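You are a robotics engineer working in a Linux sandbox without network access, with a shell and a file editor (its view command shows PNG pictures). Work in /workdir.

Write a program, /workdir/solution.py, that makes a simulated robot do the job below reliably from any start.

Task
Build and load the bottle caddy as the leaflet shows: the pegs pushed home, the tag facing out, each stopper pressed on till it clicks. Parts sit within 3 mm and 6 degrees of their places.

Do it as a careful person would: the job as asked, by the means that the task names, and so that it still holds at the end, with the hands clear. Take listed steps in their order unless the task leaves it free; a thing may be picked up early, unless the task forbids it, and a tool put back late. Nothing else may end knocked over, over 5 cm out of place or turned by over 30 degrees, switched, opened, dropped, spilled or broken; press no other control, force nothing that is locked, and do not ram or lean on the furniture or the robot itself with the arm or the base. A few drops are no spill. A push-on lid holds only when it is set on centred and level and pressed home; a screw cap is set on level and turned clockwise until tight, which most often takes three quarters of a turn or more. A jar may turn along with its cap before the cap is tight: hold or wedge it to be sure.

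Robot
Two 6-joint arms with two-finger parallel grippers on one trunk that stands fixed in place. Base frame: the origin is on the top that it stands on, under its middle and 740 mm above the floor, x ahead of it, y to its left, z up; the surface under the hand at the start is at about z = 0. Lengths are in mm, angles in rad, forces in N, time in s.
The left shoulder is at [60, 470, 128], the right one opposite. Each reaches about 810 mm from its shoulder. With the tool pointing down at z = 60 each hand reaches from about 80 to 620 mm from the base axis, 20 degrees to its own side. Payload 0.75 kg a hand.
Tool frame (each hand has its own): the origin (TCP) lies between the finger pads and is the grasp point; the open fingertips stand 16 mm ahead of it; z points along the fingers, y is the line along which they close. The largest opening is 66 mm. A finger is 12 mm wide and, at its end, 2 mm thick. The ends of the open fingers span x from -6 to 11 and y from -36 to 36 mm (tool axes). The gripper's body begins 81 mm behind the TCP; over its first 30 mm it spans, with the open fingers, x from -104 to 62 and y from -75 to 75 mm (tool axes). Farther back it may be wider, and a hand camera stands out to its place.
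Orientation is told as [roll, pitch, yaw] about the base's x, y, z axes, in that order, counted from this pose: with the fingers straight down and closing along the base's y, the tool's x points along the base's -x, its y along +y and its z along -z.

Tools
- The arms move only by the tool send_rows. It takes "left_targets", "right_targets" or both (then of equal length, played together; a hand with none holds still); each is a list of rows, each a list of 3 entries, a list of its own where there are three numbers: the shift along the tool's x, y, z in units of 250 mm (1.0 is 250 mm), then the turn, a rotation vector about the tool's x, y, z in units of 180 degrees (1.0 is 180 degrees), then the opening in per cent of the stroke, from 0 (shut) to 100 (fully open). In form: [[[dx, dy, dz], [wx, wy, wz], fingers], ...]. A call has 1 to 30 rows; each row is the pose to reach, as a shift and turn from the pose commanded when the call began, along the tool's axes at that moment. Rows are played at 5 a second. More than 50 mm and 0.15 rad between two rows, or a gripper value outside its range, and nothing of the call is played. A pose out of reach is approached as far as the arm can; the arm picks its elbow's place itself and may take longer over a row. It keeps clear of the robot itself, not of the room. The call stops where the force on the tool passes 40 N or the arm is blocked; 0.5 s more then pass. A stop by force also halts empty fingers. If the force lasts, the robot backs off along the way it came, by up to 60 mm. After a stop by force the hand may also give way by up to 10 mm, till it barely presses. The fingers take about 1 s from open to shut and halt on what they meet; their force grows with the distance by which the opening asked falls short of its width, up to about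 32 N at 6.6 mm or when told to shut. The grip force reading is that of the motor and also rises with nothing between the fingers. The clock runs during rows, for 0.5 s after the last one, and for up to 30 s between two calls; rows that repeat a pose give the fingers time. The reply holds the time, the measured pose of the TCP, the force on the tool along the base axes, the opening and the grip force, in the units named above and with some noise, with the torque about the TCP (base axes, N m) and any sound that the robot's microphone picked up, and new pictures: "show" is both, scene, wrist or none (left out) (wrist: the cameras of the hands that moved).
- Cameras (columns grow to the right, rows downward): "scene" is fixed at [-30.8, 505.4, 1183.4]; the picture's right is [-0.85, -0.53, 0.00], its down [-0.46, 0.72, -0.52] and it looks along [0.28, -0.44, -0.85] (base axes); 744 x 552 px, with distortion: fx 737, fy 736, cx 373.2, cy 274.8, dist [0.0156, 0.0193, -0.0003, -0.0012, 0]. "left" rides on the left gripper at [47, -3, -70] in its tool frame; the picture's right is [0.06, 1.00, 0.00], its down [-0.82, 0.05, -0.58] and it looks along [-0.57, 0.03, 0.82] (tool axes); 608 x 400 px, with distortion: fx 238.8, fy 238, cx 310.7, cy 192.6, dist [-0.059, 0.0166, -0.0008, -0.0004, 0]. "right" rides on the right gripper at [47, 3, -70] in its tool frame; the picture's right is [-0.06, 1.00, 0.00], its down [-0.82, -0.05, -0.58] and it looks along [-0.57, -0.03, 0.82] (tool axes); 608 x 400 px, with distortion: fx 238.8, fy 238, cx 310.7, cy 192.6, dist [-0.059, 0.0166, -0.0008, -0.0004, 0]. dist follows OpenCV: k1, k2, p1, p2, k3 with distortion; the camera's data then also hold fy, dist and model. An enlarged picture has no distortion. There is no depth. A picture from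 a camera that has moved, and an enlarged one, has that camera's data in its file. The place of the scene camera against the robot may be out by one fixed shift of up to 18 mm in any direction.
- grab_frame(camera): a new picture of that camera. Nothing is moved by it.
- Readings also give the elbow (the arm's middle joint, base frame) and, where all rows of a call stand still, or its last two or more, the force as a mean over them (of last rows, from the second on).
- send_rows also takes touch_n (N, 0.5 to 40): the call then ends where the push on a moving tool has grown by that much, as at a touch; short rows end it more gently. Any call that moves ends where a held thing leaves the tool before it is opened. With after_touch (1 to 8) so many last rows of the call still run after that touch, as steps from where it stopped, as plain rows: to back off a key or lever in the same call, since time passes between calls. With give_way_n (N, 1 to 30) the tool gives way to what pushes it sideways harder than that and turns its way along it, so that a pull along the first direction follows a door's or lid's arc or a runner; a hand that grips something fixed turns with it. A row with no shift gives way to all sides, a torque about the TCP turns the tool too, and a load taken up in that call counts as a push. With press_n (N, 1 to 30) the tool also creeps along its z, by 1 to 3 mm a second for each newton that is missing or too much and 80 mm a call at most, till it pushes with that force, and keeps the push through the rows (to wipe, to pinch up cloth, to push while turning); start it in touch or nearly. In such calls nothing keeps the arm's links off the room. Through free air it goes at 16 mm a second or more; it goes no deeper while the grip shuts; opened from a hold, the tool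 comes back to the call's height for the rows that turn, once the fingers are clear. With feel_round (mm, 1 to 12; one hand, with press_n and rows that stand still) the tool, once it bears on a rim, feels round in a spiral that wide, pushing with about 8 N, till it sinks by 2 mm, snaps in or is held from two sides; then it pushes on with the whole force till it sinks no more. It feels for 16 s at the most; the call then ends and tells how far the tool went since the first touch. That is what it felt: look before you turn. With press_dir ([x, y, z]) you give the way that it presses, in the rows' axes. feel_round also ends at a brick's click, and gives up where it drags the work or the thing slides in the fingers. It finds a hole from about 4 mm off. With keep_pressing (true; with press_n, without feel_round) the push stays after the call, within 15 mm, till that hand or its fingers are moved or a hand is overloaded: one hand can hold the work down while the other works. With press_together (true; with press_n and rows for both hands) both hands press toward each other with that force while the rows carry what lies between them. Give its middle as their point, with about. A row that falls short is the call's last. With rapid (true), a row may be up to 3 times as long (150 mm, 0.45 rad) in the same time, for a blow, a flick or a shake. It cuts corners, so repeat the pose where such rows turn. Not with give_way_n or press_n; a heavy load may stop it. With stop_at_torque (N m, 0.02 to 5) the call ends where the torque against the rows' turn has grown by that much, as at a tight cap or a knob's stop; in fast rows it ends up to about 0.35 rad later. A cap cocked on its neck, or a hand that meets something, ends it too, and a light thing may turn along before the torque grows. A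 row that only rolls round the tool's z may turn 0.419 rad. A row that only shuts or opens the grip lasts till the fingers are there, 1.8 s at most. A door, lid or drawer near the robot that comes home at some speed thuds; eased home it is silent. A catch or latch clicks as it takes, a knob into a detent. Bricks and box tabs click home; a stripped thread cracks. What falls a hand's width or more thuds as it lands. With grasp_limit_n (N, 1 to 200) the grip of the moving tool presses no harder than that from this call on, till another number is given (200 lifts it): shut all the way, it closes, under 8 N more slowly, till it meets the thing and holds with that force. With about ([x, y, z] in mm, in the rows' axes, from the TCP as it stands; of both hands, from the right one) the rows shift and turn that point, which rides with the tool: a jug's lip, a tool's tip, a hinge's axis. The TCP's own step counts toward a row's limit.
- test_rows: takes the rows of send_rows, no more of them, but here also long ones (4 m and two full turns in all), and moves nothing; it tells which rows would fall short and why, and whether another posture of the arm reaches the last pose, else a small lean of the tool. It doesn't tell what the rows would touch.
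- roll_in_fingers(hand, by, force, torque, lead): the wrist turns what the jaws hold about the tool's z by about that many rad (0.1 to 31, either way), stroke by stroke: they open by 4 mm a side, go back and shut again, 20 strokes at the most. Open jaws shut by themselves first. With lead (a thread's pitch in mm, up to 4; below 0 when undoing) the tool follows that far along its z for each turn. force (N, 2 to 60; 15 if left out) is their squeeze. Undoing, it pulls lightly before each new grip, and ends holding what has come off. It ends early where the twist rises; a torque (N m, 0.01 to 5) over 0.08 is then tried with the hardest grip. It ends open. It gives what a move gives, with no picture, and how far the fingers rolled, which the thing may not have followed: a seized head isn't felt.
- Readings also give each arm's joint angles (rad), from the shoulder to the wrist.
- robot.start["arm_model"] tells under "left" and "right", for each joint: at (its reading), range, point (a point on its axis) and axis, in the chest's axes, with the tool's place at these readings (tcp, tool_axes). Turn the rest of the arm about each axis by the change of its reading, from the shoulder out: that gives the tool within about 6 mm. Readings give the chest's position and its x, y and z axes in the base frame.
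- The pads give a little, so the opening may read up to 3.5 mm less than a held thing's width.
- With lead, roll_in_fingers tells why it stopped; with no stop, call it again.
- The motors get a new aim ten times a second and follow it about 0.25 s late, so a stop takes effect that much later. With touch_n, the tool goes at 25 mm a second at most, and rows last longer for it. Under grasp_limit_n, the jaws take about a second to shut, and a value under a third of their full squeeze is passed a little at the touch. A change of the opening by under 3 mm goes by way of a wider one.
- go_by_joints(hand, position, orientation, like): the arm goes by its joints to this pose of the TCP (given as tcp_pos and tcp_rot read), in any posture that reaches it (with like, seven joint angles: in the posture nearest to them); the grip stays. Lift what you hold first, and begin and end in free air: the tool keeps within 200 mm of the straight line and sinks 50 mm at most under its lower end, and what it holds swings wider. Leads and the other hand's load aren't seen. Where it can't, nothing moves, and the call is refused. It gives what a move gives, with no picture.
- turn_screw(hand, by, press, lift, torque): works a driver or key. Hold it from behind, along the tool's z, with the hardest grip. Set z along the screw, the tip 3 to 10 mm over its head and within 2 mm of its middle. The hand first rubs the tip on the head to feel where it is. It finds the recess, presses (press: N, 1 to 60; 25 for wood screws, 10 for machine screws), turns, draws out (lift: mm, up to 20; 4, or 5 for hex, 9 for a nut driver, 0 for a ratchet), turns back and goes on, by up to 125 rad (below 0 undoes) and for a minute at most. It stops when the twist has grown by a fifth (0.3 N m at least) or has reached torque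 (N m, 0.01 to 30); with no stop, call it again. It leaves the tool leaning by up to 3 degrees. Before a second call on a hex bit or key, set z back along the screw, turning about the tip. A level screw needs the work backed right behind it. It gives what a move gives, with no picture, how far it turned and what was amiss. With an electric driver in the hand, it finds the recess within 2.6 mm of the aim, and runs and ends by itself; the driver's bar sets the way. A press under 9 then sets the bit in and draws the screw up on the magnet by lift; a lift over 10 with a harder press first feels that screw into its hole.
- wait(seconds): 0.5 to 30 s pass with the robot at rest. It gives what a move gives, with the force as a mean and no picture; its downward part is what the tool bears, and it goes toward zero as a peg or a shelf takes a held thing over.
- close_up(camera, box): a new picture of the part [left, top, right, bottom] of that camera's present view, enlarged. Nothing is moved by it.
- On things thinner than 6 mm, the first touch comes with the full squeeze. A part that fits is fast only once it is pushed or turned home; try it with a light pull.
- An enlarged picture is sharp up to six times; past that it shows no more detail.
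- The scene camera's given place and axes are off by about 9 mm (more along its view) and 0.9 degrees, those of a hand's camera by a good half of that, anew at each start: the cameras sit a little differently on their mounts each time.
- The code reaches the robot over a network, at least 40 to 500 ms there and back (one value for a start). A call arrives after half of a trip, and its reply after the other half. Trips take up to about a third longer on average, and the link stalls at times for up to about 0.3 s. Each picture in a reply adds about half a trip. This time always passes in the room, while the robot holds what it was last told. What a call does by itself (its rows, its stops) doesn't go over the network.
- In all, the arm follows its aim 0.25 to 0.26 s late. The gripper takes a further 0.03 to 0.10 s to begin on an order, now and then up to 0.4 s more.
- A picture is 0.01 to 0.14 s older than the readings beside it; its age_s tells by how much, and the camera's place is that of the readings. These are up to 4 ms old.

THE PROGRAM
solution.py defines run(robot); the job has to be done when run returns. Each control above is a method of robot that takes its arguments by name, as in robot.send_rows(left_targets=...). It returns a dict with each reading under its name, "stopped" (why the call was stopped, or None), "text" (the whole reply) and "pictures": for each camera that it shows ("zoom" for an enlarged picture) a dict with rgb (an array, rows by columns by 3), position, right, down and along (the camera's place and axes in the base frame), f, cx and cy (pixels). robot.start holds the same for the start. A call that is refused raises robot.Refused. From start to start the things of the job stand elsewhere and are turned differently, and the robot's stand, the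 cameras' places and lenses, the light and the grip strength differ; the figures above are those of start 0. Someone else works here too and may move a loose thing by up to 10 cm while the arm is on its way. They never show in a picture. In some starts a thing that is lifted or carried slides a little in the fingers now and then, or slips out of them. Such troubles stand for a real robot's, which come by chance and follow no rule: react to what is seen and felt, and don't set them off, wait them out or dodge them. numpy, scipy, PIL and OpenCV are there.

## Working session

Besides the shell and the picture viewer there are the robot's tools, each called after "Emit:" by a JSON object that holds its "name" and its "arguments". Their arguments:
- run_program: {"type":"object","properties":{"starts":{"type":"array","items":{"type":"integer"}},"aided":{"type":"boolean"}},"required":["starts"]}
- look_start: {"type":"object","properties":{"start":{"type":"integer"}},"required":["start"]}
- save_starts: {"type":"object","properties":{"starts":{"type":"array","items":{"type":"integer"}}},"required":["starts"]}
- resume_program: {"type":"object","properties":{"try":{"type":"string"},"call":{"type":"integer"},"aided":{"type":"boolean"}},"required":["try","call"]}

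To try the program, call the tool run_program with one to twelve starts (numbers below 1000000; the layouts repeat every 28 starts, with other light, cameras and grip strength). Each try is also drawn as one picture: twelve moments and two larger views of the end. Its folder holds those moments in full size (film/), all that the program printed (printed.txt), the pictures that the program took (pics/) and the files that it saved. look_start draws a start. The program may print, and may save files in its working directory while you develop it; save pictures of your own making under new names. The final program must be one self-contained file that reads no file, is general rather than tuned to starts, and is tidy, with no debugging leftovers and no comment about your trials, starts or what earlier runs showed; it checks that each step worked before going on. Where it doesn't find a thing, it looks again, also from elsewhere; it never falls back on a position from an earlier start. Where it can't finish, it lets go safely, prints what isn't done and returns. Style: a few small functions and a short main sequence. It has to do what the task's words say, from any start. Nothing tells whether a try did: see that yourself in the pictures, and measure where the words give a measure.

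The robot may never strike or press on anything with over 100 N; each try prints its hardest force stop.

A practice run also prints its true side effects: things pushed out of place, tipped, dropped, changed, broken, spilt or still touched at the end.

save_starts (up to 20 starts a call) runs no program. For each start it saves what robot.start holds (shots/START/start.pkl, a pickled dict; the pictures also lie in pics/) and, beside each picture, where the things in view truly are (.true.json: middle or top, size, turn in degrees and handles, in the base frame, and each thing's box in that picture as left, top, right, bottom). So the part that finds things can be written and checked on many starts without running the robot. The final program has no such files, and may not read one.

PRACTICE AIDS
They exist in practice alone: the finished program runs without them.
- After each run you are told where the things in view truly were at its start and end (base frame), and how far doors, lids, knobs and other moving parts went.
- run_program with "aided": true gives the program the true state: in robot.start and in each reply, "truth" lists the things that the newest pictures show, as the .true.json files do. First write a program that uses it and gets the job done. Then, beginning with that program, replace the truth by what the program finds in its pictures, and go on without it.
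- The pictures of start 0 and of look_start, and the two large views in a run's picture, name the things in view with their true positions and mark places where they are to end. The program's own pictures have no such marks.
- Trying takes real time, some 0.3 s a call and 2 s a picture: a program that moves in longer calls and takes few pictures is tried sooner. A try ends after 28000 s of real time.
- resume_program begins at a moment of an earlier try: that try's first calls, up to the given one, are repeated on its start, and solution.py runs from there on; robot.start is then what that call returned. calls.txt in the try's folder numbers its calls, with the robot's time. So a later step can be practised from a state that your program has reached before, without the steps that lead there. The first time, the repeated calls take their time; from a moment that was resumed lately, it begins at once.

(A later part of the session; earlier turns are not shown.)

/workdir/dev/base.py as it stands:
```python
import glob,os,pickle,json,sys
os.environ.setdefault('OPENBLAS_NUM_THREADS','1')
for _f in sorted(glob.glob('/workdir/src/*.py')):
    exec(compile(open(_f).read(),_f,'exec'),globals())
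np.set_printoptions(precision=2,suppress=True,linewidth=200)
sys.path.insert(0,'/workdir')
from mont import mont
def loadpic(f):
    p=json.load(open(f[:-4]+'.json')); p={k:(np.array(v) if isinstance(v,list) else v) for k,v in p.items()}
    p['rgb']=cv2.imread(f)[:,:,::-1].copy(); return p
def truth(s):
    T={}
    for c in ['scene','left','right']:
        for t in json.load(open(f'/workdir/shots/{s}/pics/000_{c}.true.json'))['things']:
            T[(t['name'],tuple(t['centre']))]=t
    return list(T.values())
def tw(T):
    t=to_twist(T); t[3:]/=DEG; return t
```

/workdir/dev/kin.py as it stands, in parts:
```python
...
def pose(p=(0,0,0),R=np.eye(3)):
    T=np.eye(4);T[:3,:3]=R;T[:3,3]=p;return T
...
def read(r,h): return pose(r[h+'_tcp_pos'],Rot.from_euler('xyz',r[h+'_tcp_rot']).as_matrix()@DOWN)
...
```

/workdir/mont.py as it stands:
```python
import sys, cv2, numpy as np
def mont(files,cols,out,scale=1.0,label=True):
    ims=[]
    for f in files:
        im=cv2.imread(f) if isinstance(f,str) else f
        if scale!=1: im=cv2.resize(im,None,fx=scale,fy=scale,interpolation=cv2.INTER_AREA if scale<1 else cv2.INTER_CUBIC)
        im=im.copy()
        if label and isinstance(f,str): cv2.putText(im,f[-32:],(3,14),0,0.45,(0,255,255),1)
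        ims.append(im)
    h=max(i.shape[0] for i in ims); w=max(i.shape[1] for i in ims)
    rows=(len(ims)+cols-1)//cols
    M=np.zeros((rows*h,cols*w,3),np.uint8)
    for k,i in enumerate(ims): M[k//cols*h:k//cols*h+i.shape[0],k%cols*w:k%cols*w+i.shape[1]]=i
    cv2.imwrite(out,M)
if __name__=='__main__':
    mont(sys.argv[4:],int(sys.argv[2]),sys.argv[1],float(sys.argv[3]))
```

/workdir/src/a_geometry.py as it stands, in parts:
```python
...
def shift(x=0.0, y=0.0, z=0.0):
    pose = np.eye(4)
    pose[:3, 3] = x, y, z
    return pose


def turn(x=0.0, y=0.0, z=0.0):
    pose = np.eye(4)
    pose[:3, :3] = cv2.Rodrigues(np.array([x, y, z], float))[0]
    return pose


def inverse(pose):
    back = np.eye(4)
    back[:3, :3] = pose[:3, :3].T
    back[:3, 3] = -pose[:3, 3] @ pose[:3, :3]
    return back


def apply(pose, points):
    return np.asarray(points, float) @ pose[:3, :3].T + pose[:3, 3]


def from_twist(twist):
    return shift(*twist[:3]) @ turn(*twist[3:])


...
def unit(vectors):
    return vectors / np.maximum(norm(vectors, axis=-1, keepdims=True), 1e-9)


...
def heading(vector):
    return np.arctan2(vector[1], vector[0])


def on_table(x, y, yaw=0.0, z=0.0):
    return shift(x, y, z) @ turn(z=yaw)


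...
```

View /workdir/v/a.png

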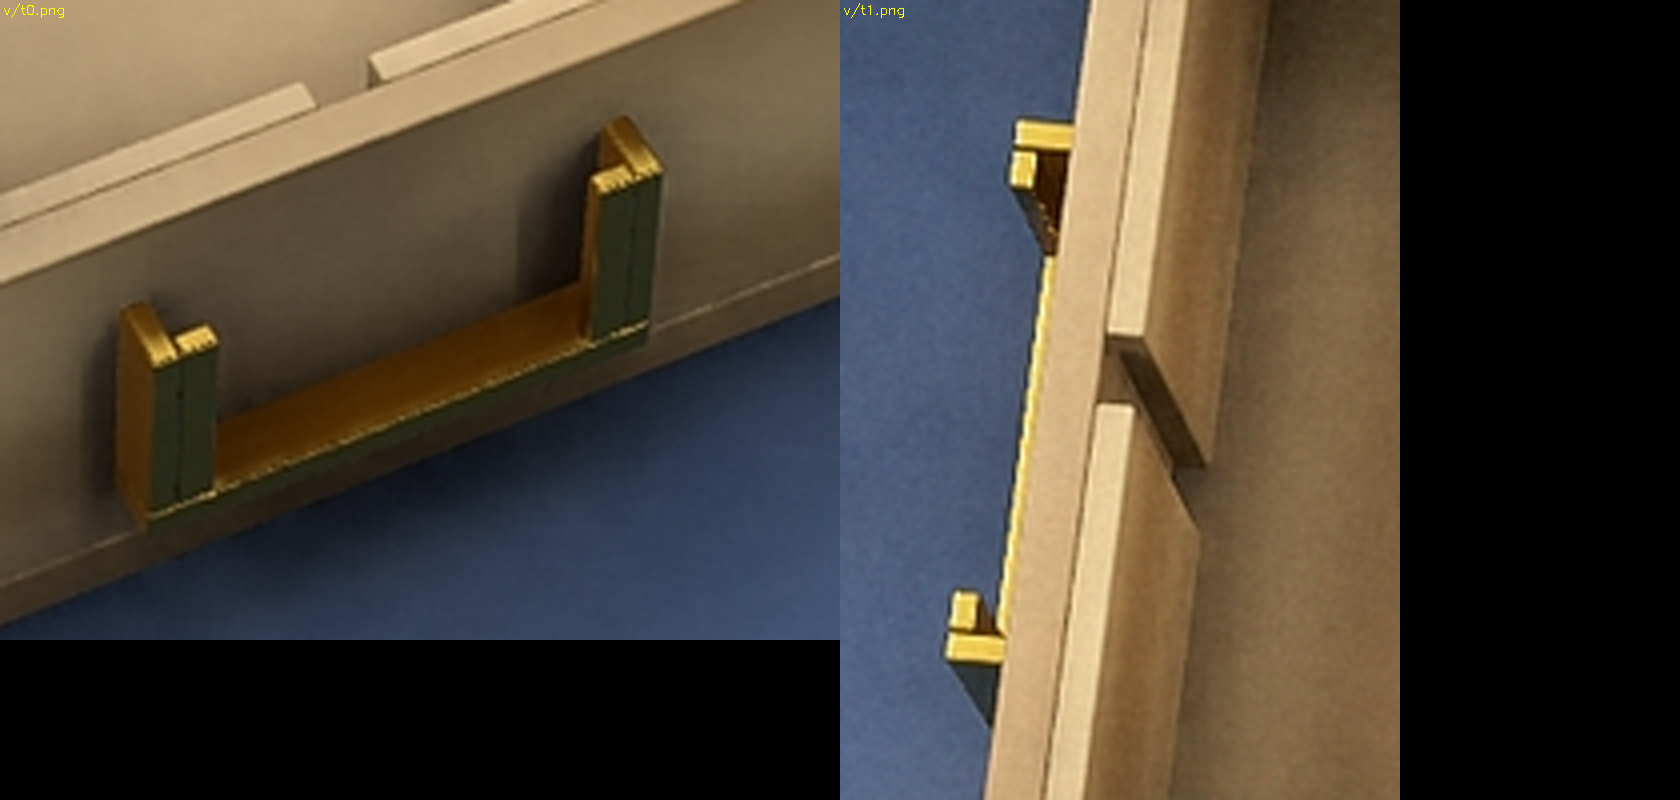

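```bash
cd /workdir; cat > src/b_shapes.py <<'E'


# ---------------------------------------------------------------- the kit's shapes

COLOURS = np.array([(80, 112, 165), (190, 155, 105), (150, 110, 25), (80, 45, 33), (42, 44, 50),
                    (175, 55, 60), (225, 185, 40), (215, 215, 220), (58, 36, 30), (28, 62, 36)], float)
TABLE, WOOD, BRASS, WALNUT, SLATE, RED, YELLOW, WHITE, BROWN, GREEN = range(10)


def block(xs, ys, zs, colour, mirror=""):
    """A box, with its mirror images in x and y where asked."""
    return [(np.sort([np.multiply(xs, sx), np.multiply(ys, sy), zs], axis=1).T, colour)
            for sx in ([1, -1] if "x" in mirror else [1])
            for sy in ([1, -1] if "y" in mirror else [1])]


class Shape:
    """Boxes and a profile of (radius, z, colour) turned about z, with points along its edges."""

    def __init__(self, blocks=(), profile=(), spacing=3.0, blind=None):
        self.boxes = np.array([box for box, _ in blocks], float).reshape(-1, 2, 3)
        self.box_colours = np.array([colour for _, colour in blocks], int)
        self.profile = np.array(profile, float).reshape(-1, 3)
        self.spacing = spacing
        points, along = self._box_edges()
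        keep = np.ones(len(points), bool) if blind is None else ~blind(points)
        self.points, self.along = points[keep], along[keep]
        rims = [(s * r, s * r, z) for r, z, _ in self.profile for s in (1, -1)]
        corners = np.r_[self.boxes.reshape(-1, 3), np.reshape(rims, (-1, 3))]
        self.bounds = np.array([corners.min(0), corners.max(0)])

    def _box_edges(self):
        points, along = [np.zeros((0, 3))], [np.zeros((0, 3))]
        for box, axis, i, j in itertools.product(self.boxes, range(3), (0, 1), (0, 1)):
            d, u, v = np.roll(np.eye(3), -axis, axis=0)
            length = (box[1] - box[0]) @ d
            count = max(1, round(length / self.spacing))
            line = box[0] * d + box[i] * u + box[j] * v + np.outer((np.arange(count) + 0.5) / count * length, d)
            probes = line[:, None, None] + 0.05 * np.array([u + v, u - v, v - u, -u - v])[:, None]
            filled = ((probes > self.boxes[:, 0]) & (probes < self.boxes[:, 1])).all(3).any(2).sum(1)
            points.append(line[filled % 2 == 1])
            along.append(np.tile(d, (len(points[-1]), 1)))
        return np.concatenate(points), np.concatenate(along)

    def edges(self, eye):
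        """Edge points and directions, with the outline of the turned part as seen from eye."""
        points, along = [self.points], [self.along]
        facing, distance = heading(eye), norm(eye[:2]) + 1e-6
        for (r0, z0, _), (r1, z1, _) in zip(self.profile, self.profile[1:]):
            if r1 > 0:
                angle = np.arange(0, 2 * np.pi, self.spacing / r1)
                points.append(np.c_[r1 * np.cos(angle), r1 * np.sin(angle), z1 + 0 * angle])
                along.append(np.c_[-np.sin(angle), np.cos(angle), 0 * angle])
            if abs(z1 - z0) < self.spacing:
                continue
            cosine = (r0 + (r1 - r0) / (z1 - z0) * (eye[2] - z0)) / distance
            for side in (1, -1) if abs(cosine) < 1 else ():
                spin = turn(z=facing + side * np.arccos(cosine))
                line = np.linspace(*apply(spin, [(r0, 0, z0), (r1, 0, z1)]), int(abs(z1 - z0) / self.spacing) + 2)
                points.append(line[1:-1])
                along.append(unit(line[2:] - line[1:-1]))
        return np.concatenate(points), np.concatenate(along)

    def cast(self, eye, rays):
        """How far along each ray the shape is met, and its colour there."""
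        depth, colour = np.full(len(rays), np.inf), np.zeros(len(rays), int)
        near = np.flatnonzero(np.isfinite(cast_boxes(self.bounds[None], eye, rays)[:, 0]))
        if len(near):
            hits = np.c_[cast_boxes(self.boxes, eye, rays[near]), cast_profile(self.profile, eye, rays[near])]
            depth[near] = hits.min(1)
            colour[near] = np.r_[self.box_colours, self.profile[1:, 2]][hits.argmin(1)]
        return depth, colour


def cast_boxes(boxes, eye, rays):
    slabs = (boxes - eye)[None] / np.where(rays == 0, 1e-12, rays)[:, None, None]
    enter, leave = slabs.min(2).max(2), slabs.max(2).min(2)
    return np.where((enter < leave) & (leave > 0), enter, np.inf)


def cast_profile(profile, eye, rays):
    (r0, z0), (r1, z1) = profile[:-1, :2].T, profile[1:, :2].T
    z1 = np.where(z1 == z0, z0 + 0.02, z1)
    slope = (r1 - r0) / (z1 - z0)
    radius, grow = r0 + slope * (eye[2] - z0), slope * rays[:, 2:]
    a = (rays[:, :2] ** 2).sum(1)[:, None] - grow ** 2 + 1e-12
    b = (rays[:, :2] @ eye[:2])[:, None] - radius * grow
    square = b ** 2 - a * (eye[:2] @ eye[:2] - radius ** 2)
    roots = (np.multiply.outer([-1, 1], np.sqrt(np.maximum(square, 0))) - b) / a
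    z = eye[2] + roots * rays[:, 2:]
    return np.where((square > 0) & (roots > 0) & ((z - z0) * (z - z1) <= 0), roots, np.inf).min(0)


class Thing:
    def __init__(self, name, shape, pose):
        self.name, self.shape, self.pose = name, shape, pose


CADDY = Shape(block((-78, 78), (-77, 77), (0, 6), WOOD)
              + block((69, 78), (-77, 77), (6, 86), WOOD, "x")
              + block((65, 69), (6.6, 71), (6, 86), WOOD, "xy")
              + block((-69, 69), (71, 77), (6, 60), WOOD, "y")
              + block((3.6, 65), (67, 71), (6, 60), WOOD, "xy")
              + block((25.6, 28.6), (-85, -77), (12, 40), BRASS, "x")
              + block((21.6, 25.6), (-85, -82), (12, 40), BRASS, "x")
              + block((-28.6, 28.6), (-85, -77), (9, 12), BRASS))
E
cat > src/c_vision.py <<'E'


# ---------------------------------------------------------------- fitting shapes to pictures

def tint(rgb):
    """Colour measures in which shading counts for little."""
    return np.log(rgb + 12.0) @ np.array([[0.12, 0.12, 0.12], [0.7, 0, -0.7], [0.5, -1.0, 0.5]]).T


class View:
    """An undistorted picture, the camera's pose and the part that the fingers leave free."""

    def __init__(self, picture, pose=None):
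        self.rgb = np.ascontiguousarray(picture["rgb"], np.uint8)
        self.f, self.centre = picture["f"], np.array([picture["cx"], picture["cy"]], float)
        if picture.get("dist") is not None:
            lens, plain = (np.array([[self.f, 0, self.centre[0]], [0, fy, self.centre[1]], [0, 0, 1]])
                           for fy in (picture["fy"], self.f))
            maps = cv2.initUndistortRectifyMap(lens, np.array(picture["dist"], float), None, plain,
                                               self.rgb.shape[1::-1], cv2.CV_32FC1)
            self.rgb = cv2.remap(self.rgb, *maps, cv2.INTER_CUBIC, borderMode=cv2.BORDER_REPLICATE)
        self.told = shift(*picture["position"])
        axes = np.array([picture["right"], picture["down"], picture["along"]], float)
        self.told[:3, :3] = Rotation.from_matrix(axes.T).as_matrix()
        self.pose = self.told if pose is None else pose
        self.free = np.zeros(self.rgb.shape[:2], np.uint8)
        self.free[3:-3, 3:-3] = 1

    def project(self, points):
        local = apply(inverse(self.pose), points)
        return self.centre + self.f * local[..., :2] / np.maximum(local[..., 2:], 1e-3)

    def rays(self, pixels):
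        flat = (np.asarray(pixels, float) - self.centre) / self.f
        return np.concatenate([flat, np.ones_like(flat[..., :1])], -1) @ self.pose[:3, :3].T

    def at_height(self, pixels, z):
        rays = self.rays(pixels)
        return self.pose[:3, 3] + rays * (z - self.pose[2, 3]) / np.minimum(rays[..., 2:], -1e-6)

    def shows(self, pixels):
        column, row = np.clip(pixels, 0, np.array(self.free.shape[::-1]) - 1).astype(int).T
        return self.free[row, column].T > 0

    def sample(self, pixels, blur=0.7):
        soft = cv2.GaussianBlur(self.rgb.astype(np.float32), (0, 0), blur)
        return cv2.remap(soft, pixels.astype(np.float32), None, cv2.INTER_LINEAR, borderMode=cv2.BORDER_REPLICATE)

    def cast(self, pixels, things):
        """Depth and colour that the given things would show at these pixels."""
        rays = self.rays(pixels)
        depth, colour = np.full(len(rays), np.inf), np.full(len(rays), TABLE)
        for thing in things:
            far, paint = thing.shape.cast(apply(inverse(thing.pose), self.pose[:3, 3]), rays @ thing.pose[:3, :3])
            colour, depth = np.where(far < depth, paint, colour), np.minimum(far, depth)
        return depth, colour


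def visible_edges(view, thing, others):
    """The thing's edge points in view: places, pixels, normals and the change of tint across each."""
    local, along = thing.shape.edges(apply(inverse(thing.pose), view.pose[:3, 3]))
    points, sharp = apply(thing.pose, local), np.arange(len(local)) < len(thing.shape.points)
    pixels = view.project(points)
    depth = apply(inverse(view.pose), points)[:, 2]
    tangent = view.project(apply(thing.pose, local + along)) - pixels
    keep = np.flatnonzero(view.shows(pixels) & (depth > 15) & (norm(tangent, axis=1) * depth > 0.25 * view.f))
    things = [thing] + [other for other in others if other is not thing]
    keep = keep[view.cast(pixels[keep], things)[0] > depth[keep] - 0.3]
    normals = unit(tangent[keep]) @ np.array([[0, 1], [-1, 0]])
    (far_a, colour_a), (far_b, colour_b) = (view.cast(pixels[keep] + side * normals, things) for side in (-0.5, 0.5))
    real = (colour_a != colour_b) | sharp[keep] | (np.maximum(far_a, far_b) > depth[keep] + 8)
    change = tint(COLOURS[colour_b]) - tint(COLOURS[colour_a])
    return points[keep][real], pixels[keep][real], normals[real], change[real]


def edge_candidates(view, pixels, normals, change, reach):
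    """Along each normal, the offsets of the picture's likeliest edges and how well each suits."""
    steps = np.arange(-reach - 2, reach + 3)
    spots = pixels[:, None] + steps[:, None] * normals[:, None]
    line = view.sample(spots)
    slope = norm(line[:, 2:] - line[:, :-2], axis=2)
    before, here, after = slope[:, :-2], slope[:, 1:-1], slope[:, 2:]
    offsets = steps[2:-2] + np.clip((after - before) / (2 * np.maximum(2 * here - before - after, 1e-6)), -0.5, 0.5)
    tints = tint(line)
    seen = tints[:, 4:] - tints[:, :-4]
    size = norm(change, axis=1)[:, None]
    agree = np.einsum("nsk,nk->ns", seen, unit(change))
    coloured = np.clip(agree / (0.5 * size + 1e-6), 0, 1) * np.clip(agree / (norm(seen, axis=2) + 1e-6), 0, 1) ** 2
    shaded = 0.5 * np.clip(abs(seen[..., 0]) / 0.05 - 0.25, 0, 1) / (1 + (norm(seen[..., 1:], axis=2) / 0.25) ** 4)
    scores = np.where(size > 0, coloured, shaded) * (here >= before) * (here > after) * view.shows(spots[:, 2:-2])
    best = np.argsort(-scores, axis=1)[:, :4]
    return np.take_along_axis(offsets, best, 1), np.take_along_axis(scores, best, 1)


def edge_equations(view, thing, others, frame, reach):
    """How each edge pixel moves with a twist in frame, and where the picture wants it."""
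    points, pixels, normals, change = visible_edges(view, thing, others)
    if not len(points):
        return np.zeros((0, 6)), np.zeros((0, 4)), np.zeros((0, 4)), np.zeros(0, bool)
    local = apply(inverse(view.pose), points)
    pull = np.c_[normals, -(normals * local[:, :2]).sum(1) / local[:, 2]] * view.f / local[:, 2:]
    pull = pull @ view.pose[:3, :3].T @ frame[:3, :3]
    slopes = np.c_[pull, np.cross(apply(inverse(frame), points), pull)]
    return (slopes, *edge_candidates(view, pixels, normals, change, reach), change.any(1))


def best_twist(slopes, offsets, scores, so_far, reach):
    """The twist, in units of its doubt, that brings most edges onto a candidate."""
    spread = np.sqrt((slopes ** 2).mean(0)) + 1e-9
    twists = np.random.default_rng(0).normal(size=(24 if reach > 6 else 1, 6)) * np.minimum(1, reach / 4 / spread)
    twists[0] = 0
    for blur in np.geomspace(max(reach / 3, 1), 0.7, 10):
        likely = scores * np.exp(-0.5 * ((offsets - (twists @ slopes.T)[..., None]) / blur) ** 2)
        total = likely.sum(2) + 1e-9
        weight = total / (total + 0.15) / (2 * blur ** 2)
        normal = (slopes.T * weight[:, None]) @ slopes + np.eye(6)
        wanted = (weight * (likely * offsets).sum(2) / total) @ slopes - so_far
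        merit = np.log(total + 0.15).sum(1) - 2 * ((twists + so_far) ** 2).sum(1)
        order = np.argsort(-merit)[:max(1, int(0.8 * len(twists)))]
        twists = np.linalg.solve(normal, wanted[..., None])[order, :, 0]
    return twists[0], total[order[0]]


def refine(views, thing, others, doubt, frame=None, reaches=(12, 4)):
    """Move the thing onto its edges in the views; returns the share of its outline that was found.

    doubt holds how far it may be off along and about the axes of frame, in mm and degrees.
    """
    frame = thing.pose if frame is None else frame
    doubt = np.multiply(doubt, [1, 1, 1, DEG, DEG, DEG])
    so_far = np.zeros(6)
    for reach in reaches:
        parts = [edge_equations(view, thing, others, frame, reach) for view in views]
        slopes, offsets, scores, outline = (np.concatenate(column) for column in zip(*parts))
        if outline.sum() < 8:
            return 0.0
        twist, found = best_twist(slopes * doubt, offsets, scores, so_far, reach)
        so_far += twist
        moved = frame @ from_twist(twist * doubt)
        thing.pose, frame = moved @ inverse(frame) @ thing.pose, moved
    return float((found[outline] > 0.12).mean())
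E
cat >> dev/base.py <<'E'
def overlay(view,things,others=None,k=1,txt=''):
    im=cv2.resize(view.rgb[:,:,::-1],None,fx=k,fy=k,interpolation=cv2.INTER_CUBIC)
    for t in things:
        P,u,n,ch=visible_edges(view,t,things if others is None else others)
        for p,c in zip(u,ch.any(1)):
            x,y=np.round((p+.5)*k-.5).astype(int); im[y:y+1+(k>1.5),x:x+1+(k>1.5)]=(0,255,0) if c else (255,0,255)
    cv2.putText(im,txt,(3,14),0,0.5,(0,255,255),1)
    return im
E
cat > dev/g1.py <<'E'
from base import *
import time
ims=[];V=[]
for s in (12,1,21,7):
    v=View(loadpic(f'/workdir/runs/004_start{s}/pics/001_zoom.png'))
    t=[t for t in truth(s) if t['name']=='bottle caddy'][0]
    c=Thing('c',CADDY,on_table(*t['centre'][:2],t['yaw']*DEG)@shift(y=4))
    t0=time.time()
    q=refine([v],c,[],[15,15,15,1,1,1],reaches=(90,30,12,4)); print(s,q,tw(c.pose),time.time()-t0)
    ims.append(overlay(v,[c])); V.append((v,c))
mont(ims,2,'/workdir/v/a.png')
E
cd dev; python3 g1.py
```

```text
12 0.7767295597484277 [ 277.7   -64.08   -6.74    0.89   -0.7  -117.35] 0.21068620681762695
1 0.8885017421602788 [231.58  40.45   2.13  -0.22  -1.68 178.19] 0.1703813076019287
21 0.624561403508772 [210.36  42.07  11.12  -0.98  -0.92  36.87] 0.1556229591369629
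7 0.15254237288135594 [ 287.98    5.72    3.07   -2.84   -1.14 -115.78] 0.1609811782836914
```

View /workdir/v/a.png

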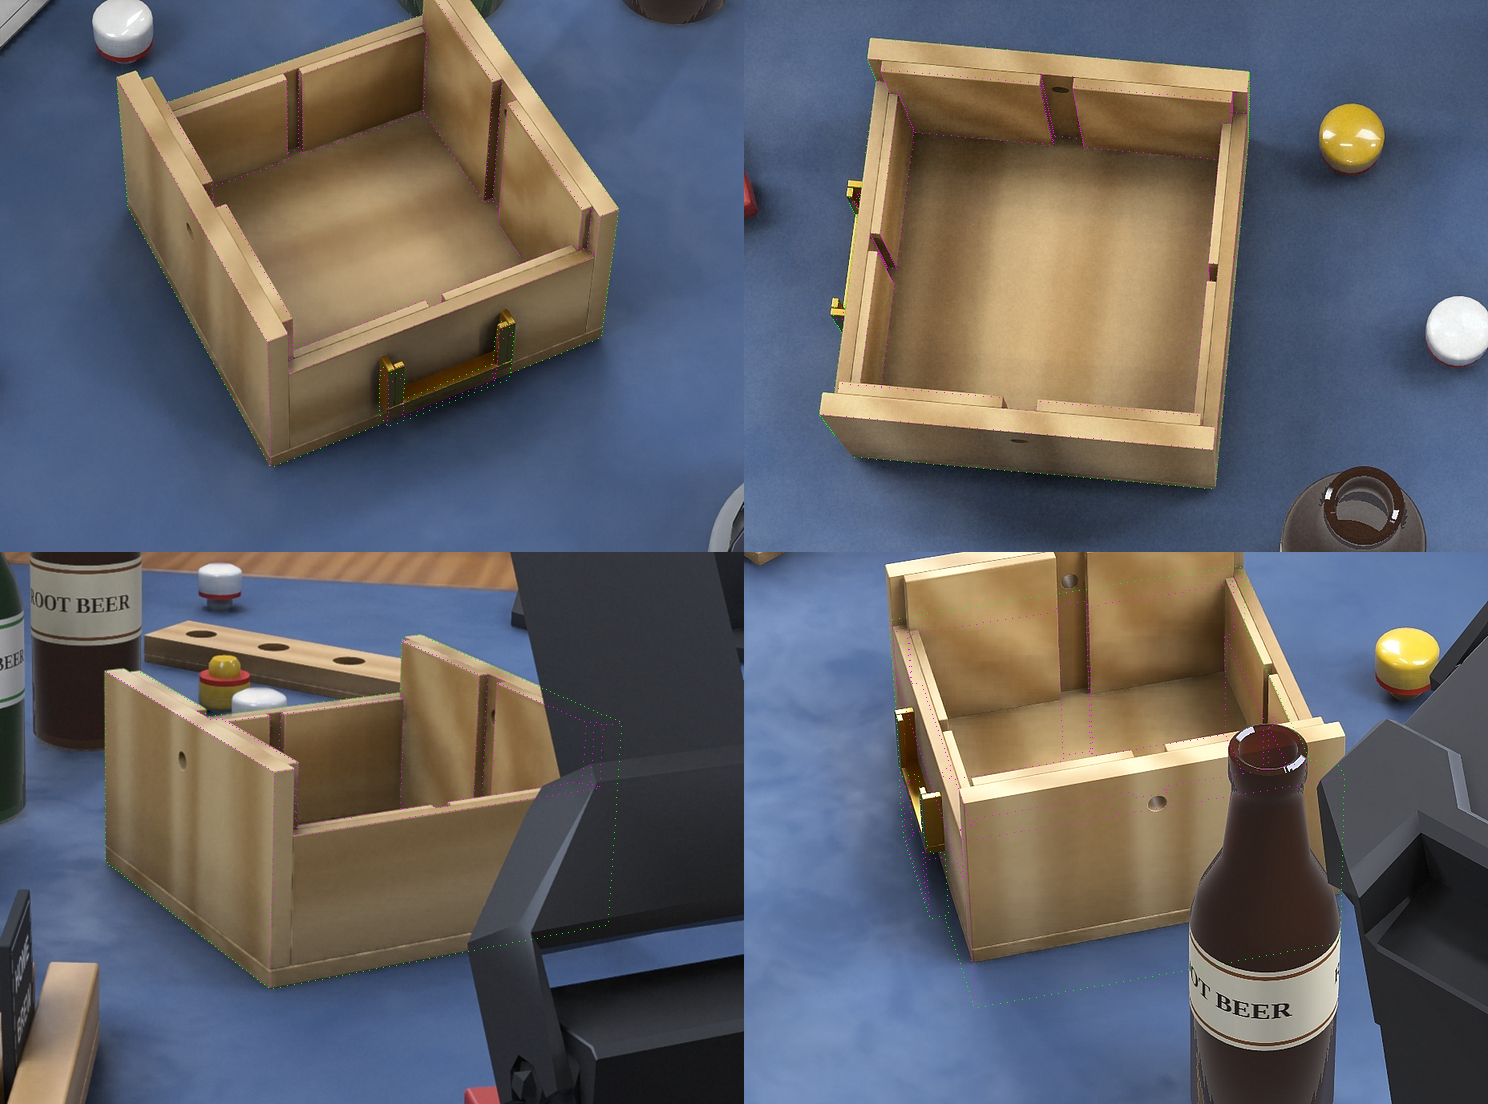

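```bash
cd /workdir/dev; cat >> base.py <<'E'
def darkmask(v):
    g=cv2.GaussianBlur(v.rgb.astype(np.float32),(0,0),1.5)
    m=((g.max(2)<75)&(g[...,0]<g[...,2]+6)).astype(np.uint8)
    m=cv2.morphologyEx(m,cv2.MORPH_OPEN,np.ones((5,5)))
    v.free[cv2.dilate(m,np.ones((11,11)))>0]=0
def bundle(V,reach=4,fixed=(),sym=(0,1)):
    keys={};rowsA=[]
    for n,(v,c,others) in enumerate(V):
        P,u,nn,ch=visible_edges(v,c,others); J,off,sc,outl=edge_equations(v,c,others,c.pose,reach)
        L=apply(inverse(c.pose),P)
        for p,j,o,s,ol in zip(L,J,off,sc,outl):
            k=np.argmax(s*np.exp(-o**2/reach**2*2))
            if s[k]<0.2: continue
            e={}
            for a in range(3):
                if abs(j[a])>1e-3*norm(j[:3]) and np.abs(c.shape.boxes[:,:,a]-p[a]).min()<1e-3:
                    key=('xyz'[a],round(abs(p[a]) if a in sym else p[a],2)); keys.setdefault(key,len(keys)); e[keys[key]]=j[a]*(np.sign(p[a]) if a in sym else 1)
            rowsA.append((n,j,e,o[k],s[k]))
    N=len(V)*6; A=np.zeros((len(rowsA),N+len(keys)));b=np.zeros(len(A));w0=b.copy()
    for i,(n,j,e,o,s) in enumerate(rowsA):
        A[i,n*6:n*6+6]=j; b[i]=o; w0[i]=s
        for k,x in e.items(): A[i,N+k]=x
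    pr=np.r_[np.tile([1e-2]*3+[100]*3,len(V)),[1e6 if k in fixed else 1 for k in keys]]
    w=w0
    for it in range(20):
        H=(A.T*w)@A+np.diag(pr); x=np.linalg.solve(H,(A.T*w)@b); r=b-A@x; w=w0/(1+(r/0.5)**2)
    sd=np.sqrt(np.diag(np.linalg.inv(H)))
    print('med',np.median(abs(r)),' '.join(f"{k[0]}{k[1]}->{k[1]+x[N+i]:.2f}({sd[N+i]:.2f})" for k,i in sorted(keys.items())))
E
sed -i 's/(12, 40), BRASS/(14, 42), BRASS/; s/(9, 12), BRASS/(11, 14), BRASS/' ../src/b_shapes.py
cat > g2.py <<'E'
from base import *
V=[]
for s in (12,1,21):
    v=View(loadpic(f'/workdir/runs/004_start{s}/pics/001_zoom.png'))
    t=[t for t in truth(s) if t['name']=='bottle caddy'][0]
    c=Thing('c',CADDY,on_table(*t['centre'][:2],t['yaw']*DEG)@shift(y=4))
    q=refine([v],c,[],[15,15,15,1,1,1],reaches=(90,30,12,4)); V.append((v,c,[]))
bundle(V,5,fixed=[('x',78),('z',0),('z',86)])
s,log=pickle.load(open('/workdir/runs/006_start12/log.pkl','rb'))
C0=on_table(247,-33,-118*DEG)@shift(y=4); C1=on_table(229,-78,-112*DEG)@shift(y=4)
ims=[];V2=[]
for i,(k,T,r) in enumerate(log[:37]):
    if not r.get('pictures'): continue
    if k=='go': rr=r; M=shift(*r['left_tcp_pos']); M[:3,:3]=Rotation.from_euler('xyz',r['left_tcp_rot']).as_matrix(); M=M@DOWN
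    v=View(list(r['pictures'].values())[0]); darkmask(v)
    best=None
    for n,C in enumerate((C0,C1)):
        c=Thing('c',CADDY,C); q=refine([v],c,[],[8,8,8,3,3,3],frame=M,reaches=(40,12,4,3))
        if best is None or q>best[0]: best=(q,n,C,c)
    q,n,C,c=best
    E=inverse(shift(*M[:3,3]))@C@inverse(c.pose)@shift(*M[:3,3])
    print(i,k,n,round(q,2),tw(E),np.array(rr['left_joint angles']) if k=='go' else '')
    if q>0.7 and k=='zoom': V2.append((v,c,[]))
bundle(V2,3,fixed=[('x',78),('z',0)])
E
python3 g2.py
```

```text
med 0.18052349597144463 x3.6->3.68(0.09) x21.6->21.64(0.32) x25.6->25.40(0.45) x28.6->28.79(0.18) x65.0->64.24(0.05) x69.0->69.12(0.08) x78.0->78.00(0.00) y6.6->6.71(0.07) y67.0->67.17(0.06) y71.0->70.98(0.10) y77.0->76.96(0.05) y82.0->82.39(0.46) y85.0->84.82(0.25) z-0.0->0.00(0.00) z6.0->7.60(0.24) z11.0->12.60(0.46) z14.0->14.08(0.99) z42.0->42.42(0.76) z60.0->59.64(0.07) z86.0->86.00(0.00)
1 go 0 0.89 [-9.15 -4.84  6.3  -1.4   1.13  1.92] [ 1.17  0.24  0.    1.16 -0.01  1.75  1.16]
2 go 0 0.88 [-8.8  -5.22  6.08 -1.51  1.12  1.89] [ 1.17  0.24  0.    1.16 -0.01  1.75  1.16]
3 go 0 0.92 [-8.77 -5.3   6.25 -1.48  1.1   1.86] [ 1.17  0.24  0.    1.15 -0.02  1.75  1.16]
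4 go 0 0.9 [-8.81 -4.89  6.19 -1.61  1.17  1.92] [ 1.17  0.24  0.    1.15 -0.01  1.75  1.16]
5 go 0 0.91 [-8.96 -5.04  6.12 -1.61  1.13  1.96] [ 1.17  0.24  0.    1.15 -0.02  1.75  1.16]
6 zoom 0 0.89 [-8.64 -4.99  5.99 -1.63  1.22  1.94] 
7 go 0 0.78 [-10.18  -2.71   4.76  -1.68   1.12   2.42] [ 1.3   0.48  0.    1.15 -0.02  1.52  0.81]
8 zoom 0 0.84 [-10.19  -2.52   4.52  -1.78   1.14   2.36] 
9 go 0 0.57 [-12.42  -2.06   4.17  -1.68   1.49   2.63] [ 1.44  0.38  0.    1.57 -0.17  1.13  1.  ]
10 zoom 0 0.35 [-11.99  -2.77   4.09  -1.34   1.88   2.67] 
11 go 0 0.99 [-6.9  -5.41 10.81 -3.13 -0.11  2.1 ] [1.16 1.02 0.   0.27 0.13 2.02 0.72]
12 zoom 0 0.98 [-7.8  -4.02  7.76 -2.42  0.2   2.13] 
13 go 0 0.82 [-6.92  0.39  4.72 -1.93  1.43  2.35] [ 1.24  0.35  0.    1.41 -0.05  1.37 -0.02]
14 zoom 0 0.81 [-7.06  0.49  4.42 -1.95  1.38  2.33] 
15 go 0 0.93 [-3.03 -0.35  3.78 -2.1   0.96  2.4 ] [ 1.16  0.44  0.    1.24 -0.04  1.43 -0.9 ]
16 zoom 0 0.94 [-3.37 -0.3   3.88 -2.08  0.76  2.42] 
17 go 0 0.63 [-0.85  0.36  3.61 -1.71  0.71  3.76] [ 0.9   0.32  0.    1.73  0.35  0.93 -1.36]
18 zoom 0 1.0 [-1.03 -0.57  4.02 -0.98  0.44  3.64] 
19 go 1 0.9 [-4.44 -0.07  3.14 -2.25  0.73  2.24] [ 1.3   0.73  0.    0.84 -0.17  1.69 -0.78]
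20 zoom 1 0.91 [-5.04 -0.01  2.84 -2.19  0.37  2.26] 
21 go 1 0.92 [-3.25  0.28  3.61 -2.11  1.15  2.09] [ 1.26  0.68  0.    0.66 -0.05  1.81 -0.81]
22 zoom 1 0.92 [-3.52 -0.11  3.63 -1.9   1.03  2.08] 
23 go 1 0.99 [-0.63 -2.03  3.74 -2.05  0.89  2.53] [ 1.11  0.65  0.    0.89 -0.04  1.58 -1.73]
24 zoom 1 1.0 [-0.78 -1.98  3.81 -1.98  0.72  2.53] 
25 go 1 0.97 [-0.88 -5.68  4.42 -1.84  0.87  2.12] [ 1.17  0.96  0.    0.3  -0.04  1.85 -2.47]
26 zoom 1 0.99 [-0.8  -5.73  4.17 -1.82  0.86  2.1 ] 
27 go 1 0.99 [-1.28 -6.33  4.51 -1.67  0.82  2.11] [ 1.21  0.81  0.    0.49 -0.05  1.84 -2.44]
28 zoom 1 0.99 [-1.27 -6.24  4.2  -1.72  0.77  2.1 ] 
29 go 1 0.91 [-3.81 -0.01  3.95 -2.05  0.84  2.43] [ 1.16  0.46  0.    1.08 -0.04  1.59 -0.91]
30 zoom 1 0.89 [-3.62 -0.06  3.83 -1.95  0.89  2.38] 
31 go 1 0.79 [-10.84  -5.86   4.54  -1.89   1.45   2.43] [ 1.38  0.62  0.    0.95 -0.05  1.55  1.68]
32 zoom 1 0.78 [-10.82  -5.48   4.29  -2.24   1.41   2.46] 
33 go 1 0.92 [-7.91 -7.83  4.   -1.84  1.1   2.18] [ 1.28  0.72  0.    0.61 -0.05  1.8   2.34]
34 zoom 1 0.92 [-8.12 -7.81  3.84 -1.95  1.    2.16] 
35 go 1 0.9 [-10.55  -5.71   3.04  -1.96   1.51   1.92] [ 1.4   0.67  0.    0.76 -0.23  1.74  1.66]
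36 zoom 1 0.82 [-10.03  -5.21   2.98  -2.17   1.72   1.88] 
med 0.18352798183616437 x3.6->3.66(0.05) x21.6->21.78(0.30) x25.6->26.07(0.21) x28.6->28.59(0.24) x65.0->64.08(0.03) x69.0->68.93(0.05) x78.0->78.00(0.00) y6.6->6.71(0.04) y67.0->67.06(0.04) y71.0->70.92(0.06) y77.0->76.92(0.05) y82.0->82.05(0.38) y85.0->84.20(0.12) z-0.0->-0.00(0.00) z6.0->7.10(0.27) z11.0->12.45(0.85) z14.0->15.22(0.75) z42.0->43.01(0.74) z60.0->58.77(0.27) z86.0->84.87(0.28)
```

```bash
cd /workdir/dev; python3 - <<'E'
import re
s=open('../src/b_shapes.py').read()
s=s[:s.index('CADDY = ')]+'''CADDY = Shape(block((-78, 78), (-77, 77), (0, 8), WOOD)
              + block((69, 78), (-77, 77), (8, 85.8), WOOD, "x")
              + block((64.1, 69), (6.7, 71), (8, 85.8), WOOD, "xy")
              + block((-69, 69), (71, 77), (8, 59.8), WOOD, "y")
              + block((3.7, 64.1), (67.1, 71), (8, 59.8), WOOD, "xy")
              + block((25.7, 28.7), (-84.6, -77), (16, 44), BRASS, "x")
              + block((21.7, 25.7), (-84.6, -82.2), (16, 44), BRASS, "x")
              + block((-28.7, 28.7), (-84.6, -77), (13, 16), BRASS))
'''
open('../src/b_shapes.py','w').write(s)
s=open('base.py').read()
s=s.replace("fixed=(),sym=(0,1)):","fixed=(),sym=(0,1),lens=False):").replace("for p,j,o,s,ol in zip(L,J,off,sc,outl):","for p,j,o,s,ol,uu,no in zip(L,J,off,sc,outl,u,nn):").replace("            rowsA.append","""            if lens:
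                d=uu-v.centre
                for key,val in ((('fx%',0),d[0]*no[0]/100),(('fy%',0),d[1]*no[1]/100),(('cx',0),no[0]*v.f/238),(('cy',0),no[1]*v.f/238),(('k%',0),d@no*(d@d)/v.f**2/100)):
                    keys.setdefault(key,len(keys)); e[keys[key]]=val
            rowsA.append""")
open('base.py','w').write(s)
s=open('g2.py').read()
s=s.replace("    print(i,k","    #print(i,k").replace("bundle(V2,3,fixed=[('x',78),('z',0)])","bundle(V2,3,fixed=[('x',78),('z',0),('z',85.8)],lens=True)\nbundle(V3,3,fixed=[('x',78),('z',0),('z',85.8)],lens=True)").replace("V2=[]","V2=[];V3=[]").replace("if q>0.7 and k=='zoom': V2.append","if q>0.7: (V2 if k=='zoom' else V3).append")
open('g2.py','w').write(s)
E
python3 g2.py
```

```text
med 0.14122720866349836 x3.7->3.71(0.09) x21.7->21.50(0.24) x25.7->25.56(0.38) x28.7->28.80(0.16) x64.1->64.17(0.05) x69.0->69.04(0.08) x78.0->78.00(0.00) y6.7->6.70(0.07) y67.1->67.14(0.06) y71.0->70.95(0.10) y77.0->76.94(0.05) y82.2->82.67(0.35) y84.6->85.03(0.20) z-0.0->-0.00(0.00) z8.0->7.43(0.21) z13.0->12.90(0.38) z16.0->16.20(0.94) z44.0->45.37(0.63) z59.8->59.38(0.10) z85.8->85.50(0.12)
med 0.15911417005537518 cx0->-0.13(0.14) cy0->0.46(0.55) fx%0->0.23(0.20) fy%0->0.09(0.15) k%0->-0.07(0.10) x3.7->3.67(0.05) x21.7->21.74(0.27) x25.7->25.98(0.19) x28.7->29.01(0.18) x64.1->64.06(0.03) x69.0->68.93(0.05) x78.0->78.00(0.00) y6.7->6.71(0.04) y67.1->67.07(0.04) y71.0->70.93(0.06) y77.0->76.94(0.04) y82.2->82.32(0.28) y84.6->84.33(0.12) z-0.0->0.00(0.00) z8.0->7.83(0.21) z13.0->14.43(0.81) z16.0->17.84(0.67) z44.0->46.23(0.51) z59.8->59.61(0.10) z85.8->85.80(0.00)
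med 0.16153086530985455 cx0->-0.02(0.18) cy0->0.45(0.60) fx%0->0.37(0.24) fy%0->0.13(0.18) k%0->-0.06(0.12) x3.7->3.71(0.06) x21.7->21.73(0.30) x25.7->25.94(0.23) x28.7->28.98(0.22) x64.1->63.99(0.03) x69.0->68.88(0.06) x78.0->78.00(0.00) y6.7->6.65(0.05) y67.1->66.95(0.05) y71.0->70.87(0.08) y77.0->76.89(0.06) y82.2->81.86(0.37) y84.6->84.33(0.11) z0.0->0.00(0.00) z8.0->7.90(0.24) z13.0->14.96(0.75) z16.0->16.80(0.65) z44.0->45.83(0.55) z59.8->59.61(0.12) z85.8->85.80(0.00)
```

```bash
cd /workdir/dev; python3 - <<'E'
s=open('../src/b_shapes.py').read()
s=s[:s.index('CADDY = ')]+'''def bottle_shape(glass):
    return Shape(profile=[(0, 0, glass), (26, 0, glass), (27, 3, glass), (27, 58, glass), (27.2, 99, WHITE),
                          (26, 108, glass), (22.5, 118, glass), (16, 132, glass), (14, 139, glass),
                          (11.7, 163, glass), (13, 166, glass), (13, 177.7, glass), (0, 177.7, glass)])


def stopper_shape(cap):
    return Shape(profile=[(0, 0, cap), (5, 0, cap), (7.5, 4, cap), (7.5, 10, cap), (12.5, 10, RED), (12.5, 13, RED),
                          (13, 13, cap), (14, 24, cap), (12, 27.3, cap), (0, 28, cap)], spacing=1.5)


CADDY = Shape(block((-78, 78), (-77, 77), (0, 8), WOOD)
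              + block((69, 78), (-77, 77), (8, 85.8), WOOD, "x")
              + block((64.1, 69), (6.7, 71), (8, 85.8), WOOD, "xy")
              + block((-69, 69), (71, 77), (8, 59.7), WOOD, "y")
              + block((3.7, 64.1), (67.1, 71), (8, 59.7), WOOD, "xy")
              + block((25.8, 28.8), (-84.6, -77), (18, 46), BRASS, "x")
              + block((21.8, 25.8), (-84.6, -82.2), (18, 46), BRASS, "x")
              + block((-28.8, 28.8), (-84.6, -77), (15, 18), BRASS))
STAND = Shape(block((-60, 60), (-75, 75), (0, 8), WOOD)
              + [part for ys in ((-75, -57.7), (-52.3, -8.7), (-1.3, 43.3), (56.7, 75))
                 for part in block((-60, 60), ys, (8, 30), WOOD)])
DIVIDER = Shape(block((-70.5, 70.5), (-3, 3), (0, 33), WOOD) + block((6.7, 70.5), (-3, 3), (33, 66), WOOD, "x"),
                spacing=2)
HANDLE = Shape(block((3.7, 68.5), (-6, 6), (0, 34), WALNUT, "x") + block((-68.5, 68.5), (-6, 6), (34, 124), WALNUT)
               + block((45, 68.5), (-6, 6), (124, 150), WALNUT, "x") + block((-68.5, 68.5), (-6, 6), (150, 168), WALNUT),
               spacing=2, blind=lambda p: ((abs(p[:, 0]) > 48) & (p[:, 2] > 148))
               | ((abs(abs(p[:, 0]) - 39) < 7) & (abs(p[:, 2] - 137) < 14)))
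TAG = Shape(block((-25, 25), (-2, 2), (0, 62), SLATE), spacing=1.5)
PEG = Shape(block((-9, 9), (-9, 9), (-9, 9), RED), [(3.5, 9, WOOD), (3.5, 32, WOOD), (2.2, 34, WOOD), (0, 34, WOOD)],
            spacing=1.2)
STRIP = Shape(block((-22, 22), (-100, 100), (0, 16), WOOD))
BOTTLES = {glass: bottle_shape(glass) for glass in (BROWN, GREEN)}
STOPPERS = {cap: stopper_shape(cap) for cap in (YELLOW, WHITE)}
'''
open('../src/b_shapes.py','w').write(s)
E
cat >> base.py <<'E'
def thing_of(t):
    n=t['name']; x,y,z=t['centre']; P=on_table(x,y,t['yaw']*DEG,t['foot_top_z'][0])
    if n=='bottle caddy': return Thing(n,CADDY,P@shift(y=3.8))
    if n=='cross divider': return Thing(n,DIVIDER,P@turn(z=-np.pi/2))
    if n=='locking peg': return Thing(n,PEG,P@shift(-12.5,0,9)@turn(y=np.pi/2))
    if 'small' in n: return Thing(n,BOTTLES[BROWN if 'brown' in n else GREEN],P)
    if n.endswith('stopper'): return Thing(n,STOPPERS[YELLOW if 'yel' in n else WHITE],P@shift(z=28)@turn(x=np.pi) if t['tilt']>150 else P)
    S={'handle board':HANDLE,'chalk tag':TAG,'slotted board stand':STAND,'stopper block':STRIP}.get(n)
    return S and Thing(n,S,P)
def rectify(v,F,x0,x1,y0,y1,k):
    X,Y=np.meshgrid(np.arange(x0,x1,1/k),np.arange(y1,y0,-1/k))
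    im=v.sample(v.project(apply(F,np.dstack([X,Y,0*X]))),0.3).clip(0,255)[:,:,::-1]
    im=(255*(im/255)**0.7).astype(np.uint8).copy()
    st=10 if k<8 else 2
    for x in range(x0-x0%st,x1,st):
        for y in range(y0-y0%st,y1+1,st): cv2.circle(im,(round((x-x0)*k),round((y1-y)*k)),1 if x%(5*st)==0 or y%(5*st)==0 else 0,(0,255,255) if x*y else (0,0,255),-1)
    return im
E
cat > g3.py <<'E'
from base import *
ims=[];VS=[];VD=[];VH=[];VT=[];rect=[]
for s in (12,1,21,7):
  TT=[x for x in map(thing_of,truth(s)) if x]
  get=lambda S:[t for t in TT if t.shape is S][0]
  if s==1: TT.append(Thing('s',STAND,on_table(238,311,-98*DEG)))
  st=get(STAND)
  for n in (2,3):
    v=View(loadpic(f'/workdir/runs/004_start{s}/pics/00{n}_zoom.png'))
    ALL=Shape([(b+o,c) for S,o in ((STAND,0),(HANDLE,[0,50,8]),(DIVIDER,[0,-5,8]),(TAG,[0,-55,8])) for b,c in zip(S.boxes,S.box_colours)])
    a=Thing('a',ALL,st.pose); q=refine([v],a,[],[15,15,15,1,1,1],reaches=(120,60,30,12,4))
    G=[Thing('',S,a.pose@shift(*o)) for S,o in ((STAND,[0]),(DIVIDER,[0,-5,8]),(HANDLE,[0,50,8]),(TAG,[0,-55,8]))]
    qs=[refine([v],g,G,[1,1,.1,1,.3,.3],reaches=(8,4)) for g in G]
    print(s,n,q,np.array(qs),*[tw(inverse(G[0].pose)@g.pose) for g in G[1:]])
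    if q>0.35:
        for L,g in zip((VS,VD,VH,VT),G): L.append((v,g,G))
    if n==3 and s in(12,7): rect.append(rectify(v,G[2].pose@shift(y=-6)@turn(x=np.pi/2),-75,75,0,175,4))
    if n==2 and s==21: rect.append(rectify(v,G[2].pose@shift(x=-68.5)@turn(z=-np.pi/2)@turn(x=np.pi/2),-20,20,40,80,10))
for L in (VS,VD,VH,VT): bundle(L,5,fixed=[('z',0),('x',60),('z',66),('z',168),('z',62)])
for s in (21,12):
    v=View(loadpic(f'/workdir/runs/004_start{s}/pics/001_zoom.png'))
    c=thing_of(truth(s)[0]); refine([v],c,[],[15,15,15,1,1,1],reaches=(90,30,12,4))
    sg=np.sign(apply(inverse(c.pose),v.pose[:3,3])[0])
    rect.append(rectify(v,c.pose@shift(x=78*sg)@turn(z=sg*np.pi/2)@turn(x=np.pi/2),-20,20,50,90,10))
cv2.imwrite('/workdir/v/a.png',np.hstack([rect[0],rect[1],np.vstack([rect[2][50:],rect[3][:350]])]))
E
python3 g3.py
```

```text
12 2 0.6266666666666667 [0.72 0.67 0.65 0.97] [-0.03 -4.94  8.08 -0.3  -0.01  0.01] [-0.18 49.51  7.81  0.52 -0.29  0.09] [  0.06 -54.88   8.31  -1.43  -0.08   0.09]
12 3 0.6227180527383367 [0.78 0.68 0.62 0.97] [-0.   -4.99  8.08 -0.14  0.09  0.12] [ 0.42 50.32  7.66 -0.32 -0.    0.02] [ -0.01 -55.2    8.45  -1.47   0.01   0.23]
1 2 0.7631578947368421 [0.98 0.99 0.57 0.88] [-0.1  -4.72  8.05 -0.08  0.03 -0.03] [-0.05 50.3   7.71 -0.22  0.1   0.09] [ -0.22 -54.77   8.38  -1.26   0.02  -0.42]
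1 3 0.6258992805755396 [0.97 0.99 0.4  0.92] [-0.21 -4.66  8.04 -0.37  0.1   0.06] [-0.03 50.26  7.41 -0.56  0.1   0.18] [ -0.14 -54.78   8.63  -1.59  -0.02  -0.46]
21 2 0.7612293144208038 [0.9  0.99 0.9  0.86] [ 0.11 -4.61  8.12  0.04 -0.15  0.02] [-0.67 50.2   7.91 -0.11 -0.2   0.06] [ -0.03 -55.06   8.33  -1.49  -0.03   0.23]
21 3 0.6606170598911071 [0.87 1.   0.78 0.86] [-0.09 -4.72  8.23  0.16  0.1   0.02] [ 0.76 50.38  8.14 -0.16  0.26  0.02] [ -0.53 -55.09   8.41  -1.36   0.19   0.19]
7 2 0.8771929824561403 [0.99 1.   0.96 0.97] [ 0.03 -4.8   8.1  -0.13  0.15  0.05] [-0.05 50.24  7.97 -0.26  0.18  0.18] [  0.28 -55.13   8.22  -1.54   0.08  -0.13]
7 3 0.797071129707113 [0.98 1.   0.72 0.96] [-0.16 -4.74  8.06 -0.18  0.07  0.05] [ 0.24 50.1   7.91 -0.55 -0.32  0.21] [ -0.11 -54.99   8.2   -1.46   0.03  -0.11]
med 0.16391218598672874 x60.0->60.00(0.00) y8.7->9.12(0.06) y43.3->43.33(0.06) y52.3->52.47(0.08) y57.7->57.93(0.09) y75.0->75.09(0.08) z0.0->0.00(0.00) z8.0->8.00(0.22) z30.0->29.38(0.07)
med 0.1203483289569317 x6.7->7.01(0.07) x70.5->70.39(0.31) y3.0->2.87(0.02) z-0.0->-0.00(0.00) z33.0->32.75(0.19) z66.0->66.00(0.00)
med 0.058638822130887114 x3.7->3.63(0.12) x68.5->68.48(0.29) y6.0->6.03(0.03) z0.0->-0.00(0.00) z34.0->33.95(0.41) z124.0->123.08(0.55) z150.0->148.02(0.13) z168.0->168.00(0.00)
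med 0.09804399080415381 x25.0->24.83(0.16) y2.0->1.87(0.02) z0.0->0.00(0.00) z62.0->62.00(0.00)Traceback (most recent call last):
  File "/workdir/dev/g3.py", line 25, in <module>
    cv2.imwrite('/workdir/v/a.png',np.hstack([rect[0],rect[1],np.vstack([rect[2][50:],rect[3][:350]])]))
                                                              ~~~~~~~~~^^^^^^^^^^^^^^^^^^^^^^^^^^^^^^
    return _nx.concatenate(arrs, 0, dtype=dtype, casting=casting)
           ~~~~~~~~~~~~~~~^^^^^^^^^^^^^^^^^^^^^^^^^^^^^^^^^^^^^^^
ValueError: all the input array dimensions except for the concatenation axis must match exactly, but along dimension 1, the array at index 0 has size 600 and the array at index 1 has size 400
```

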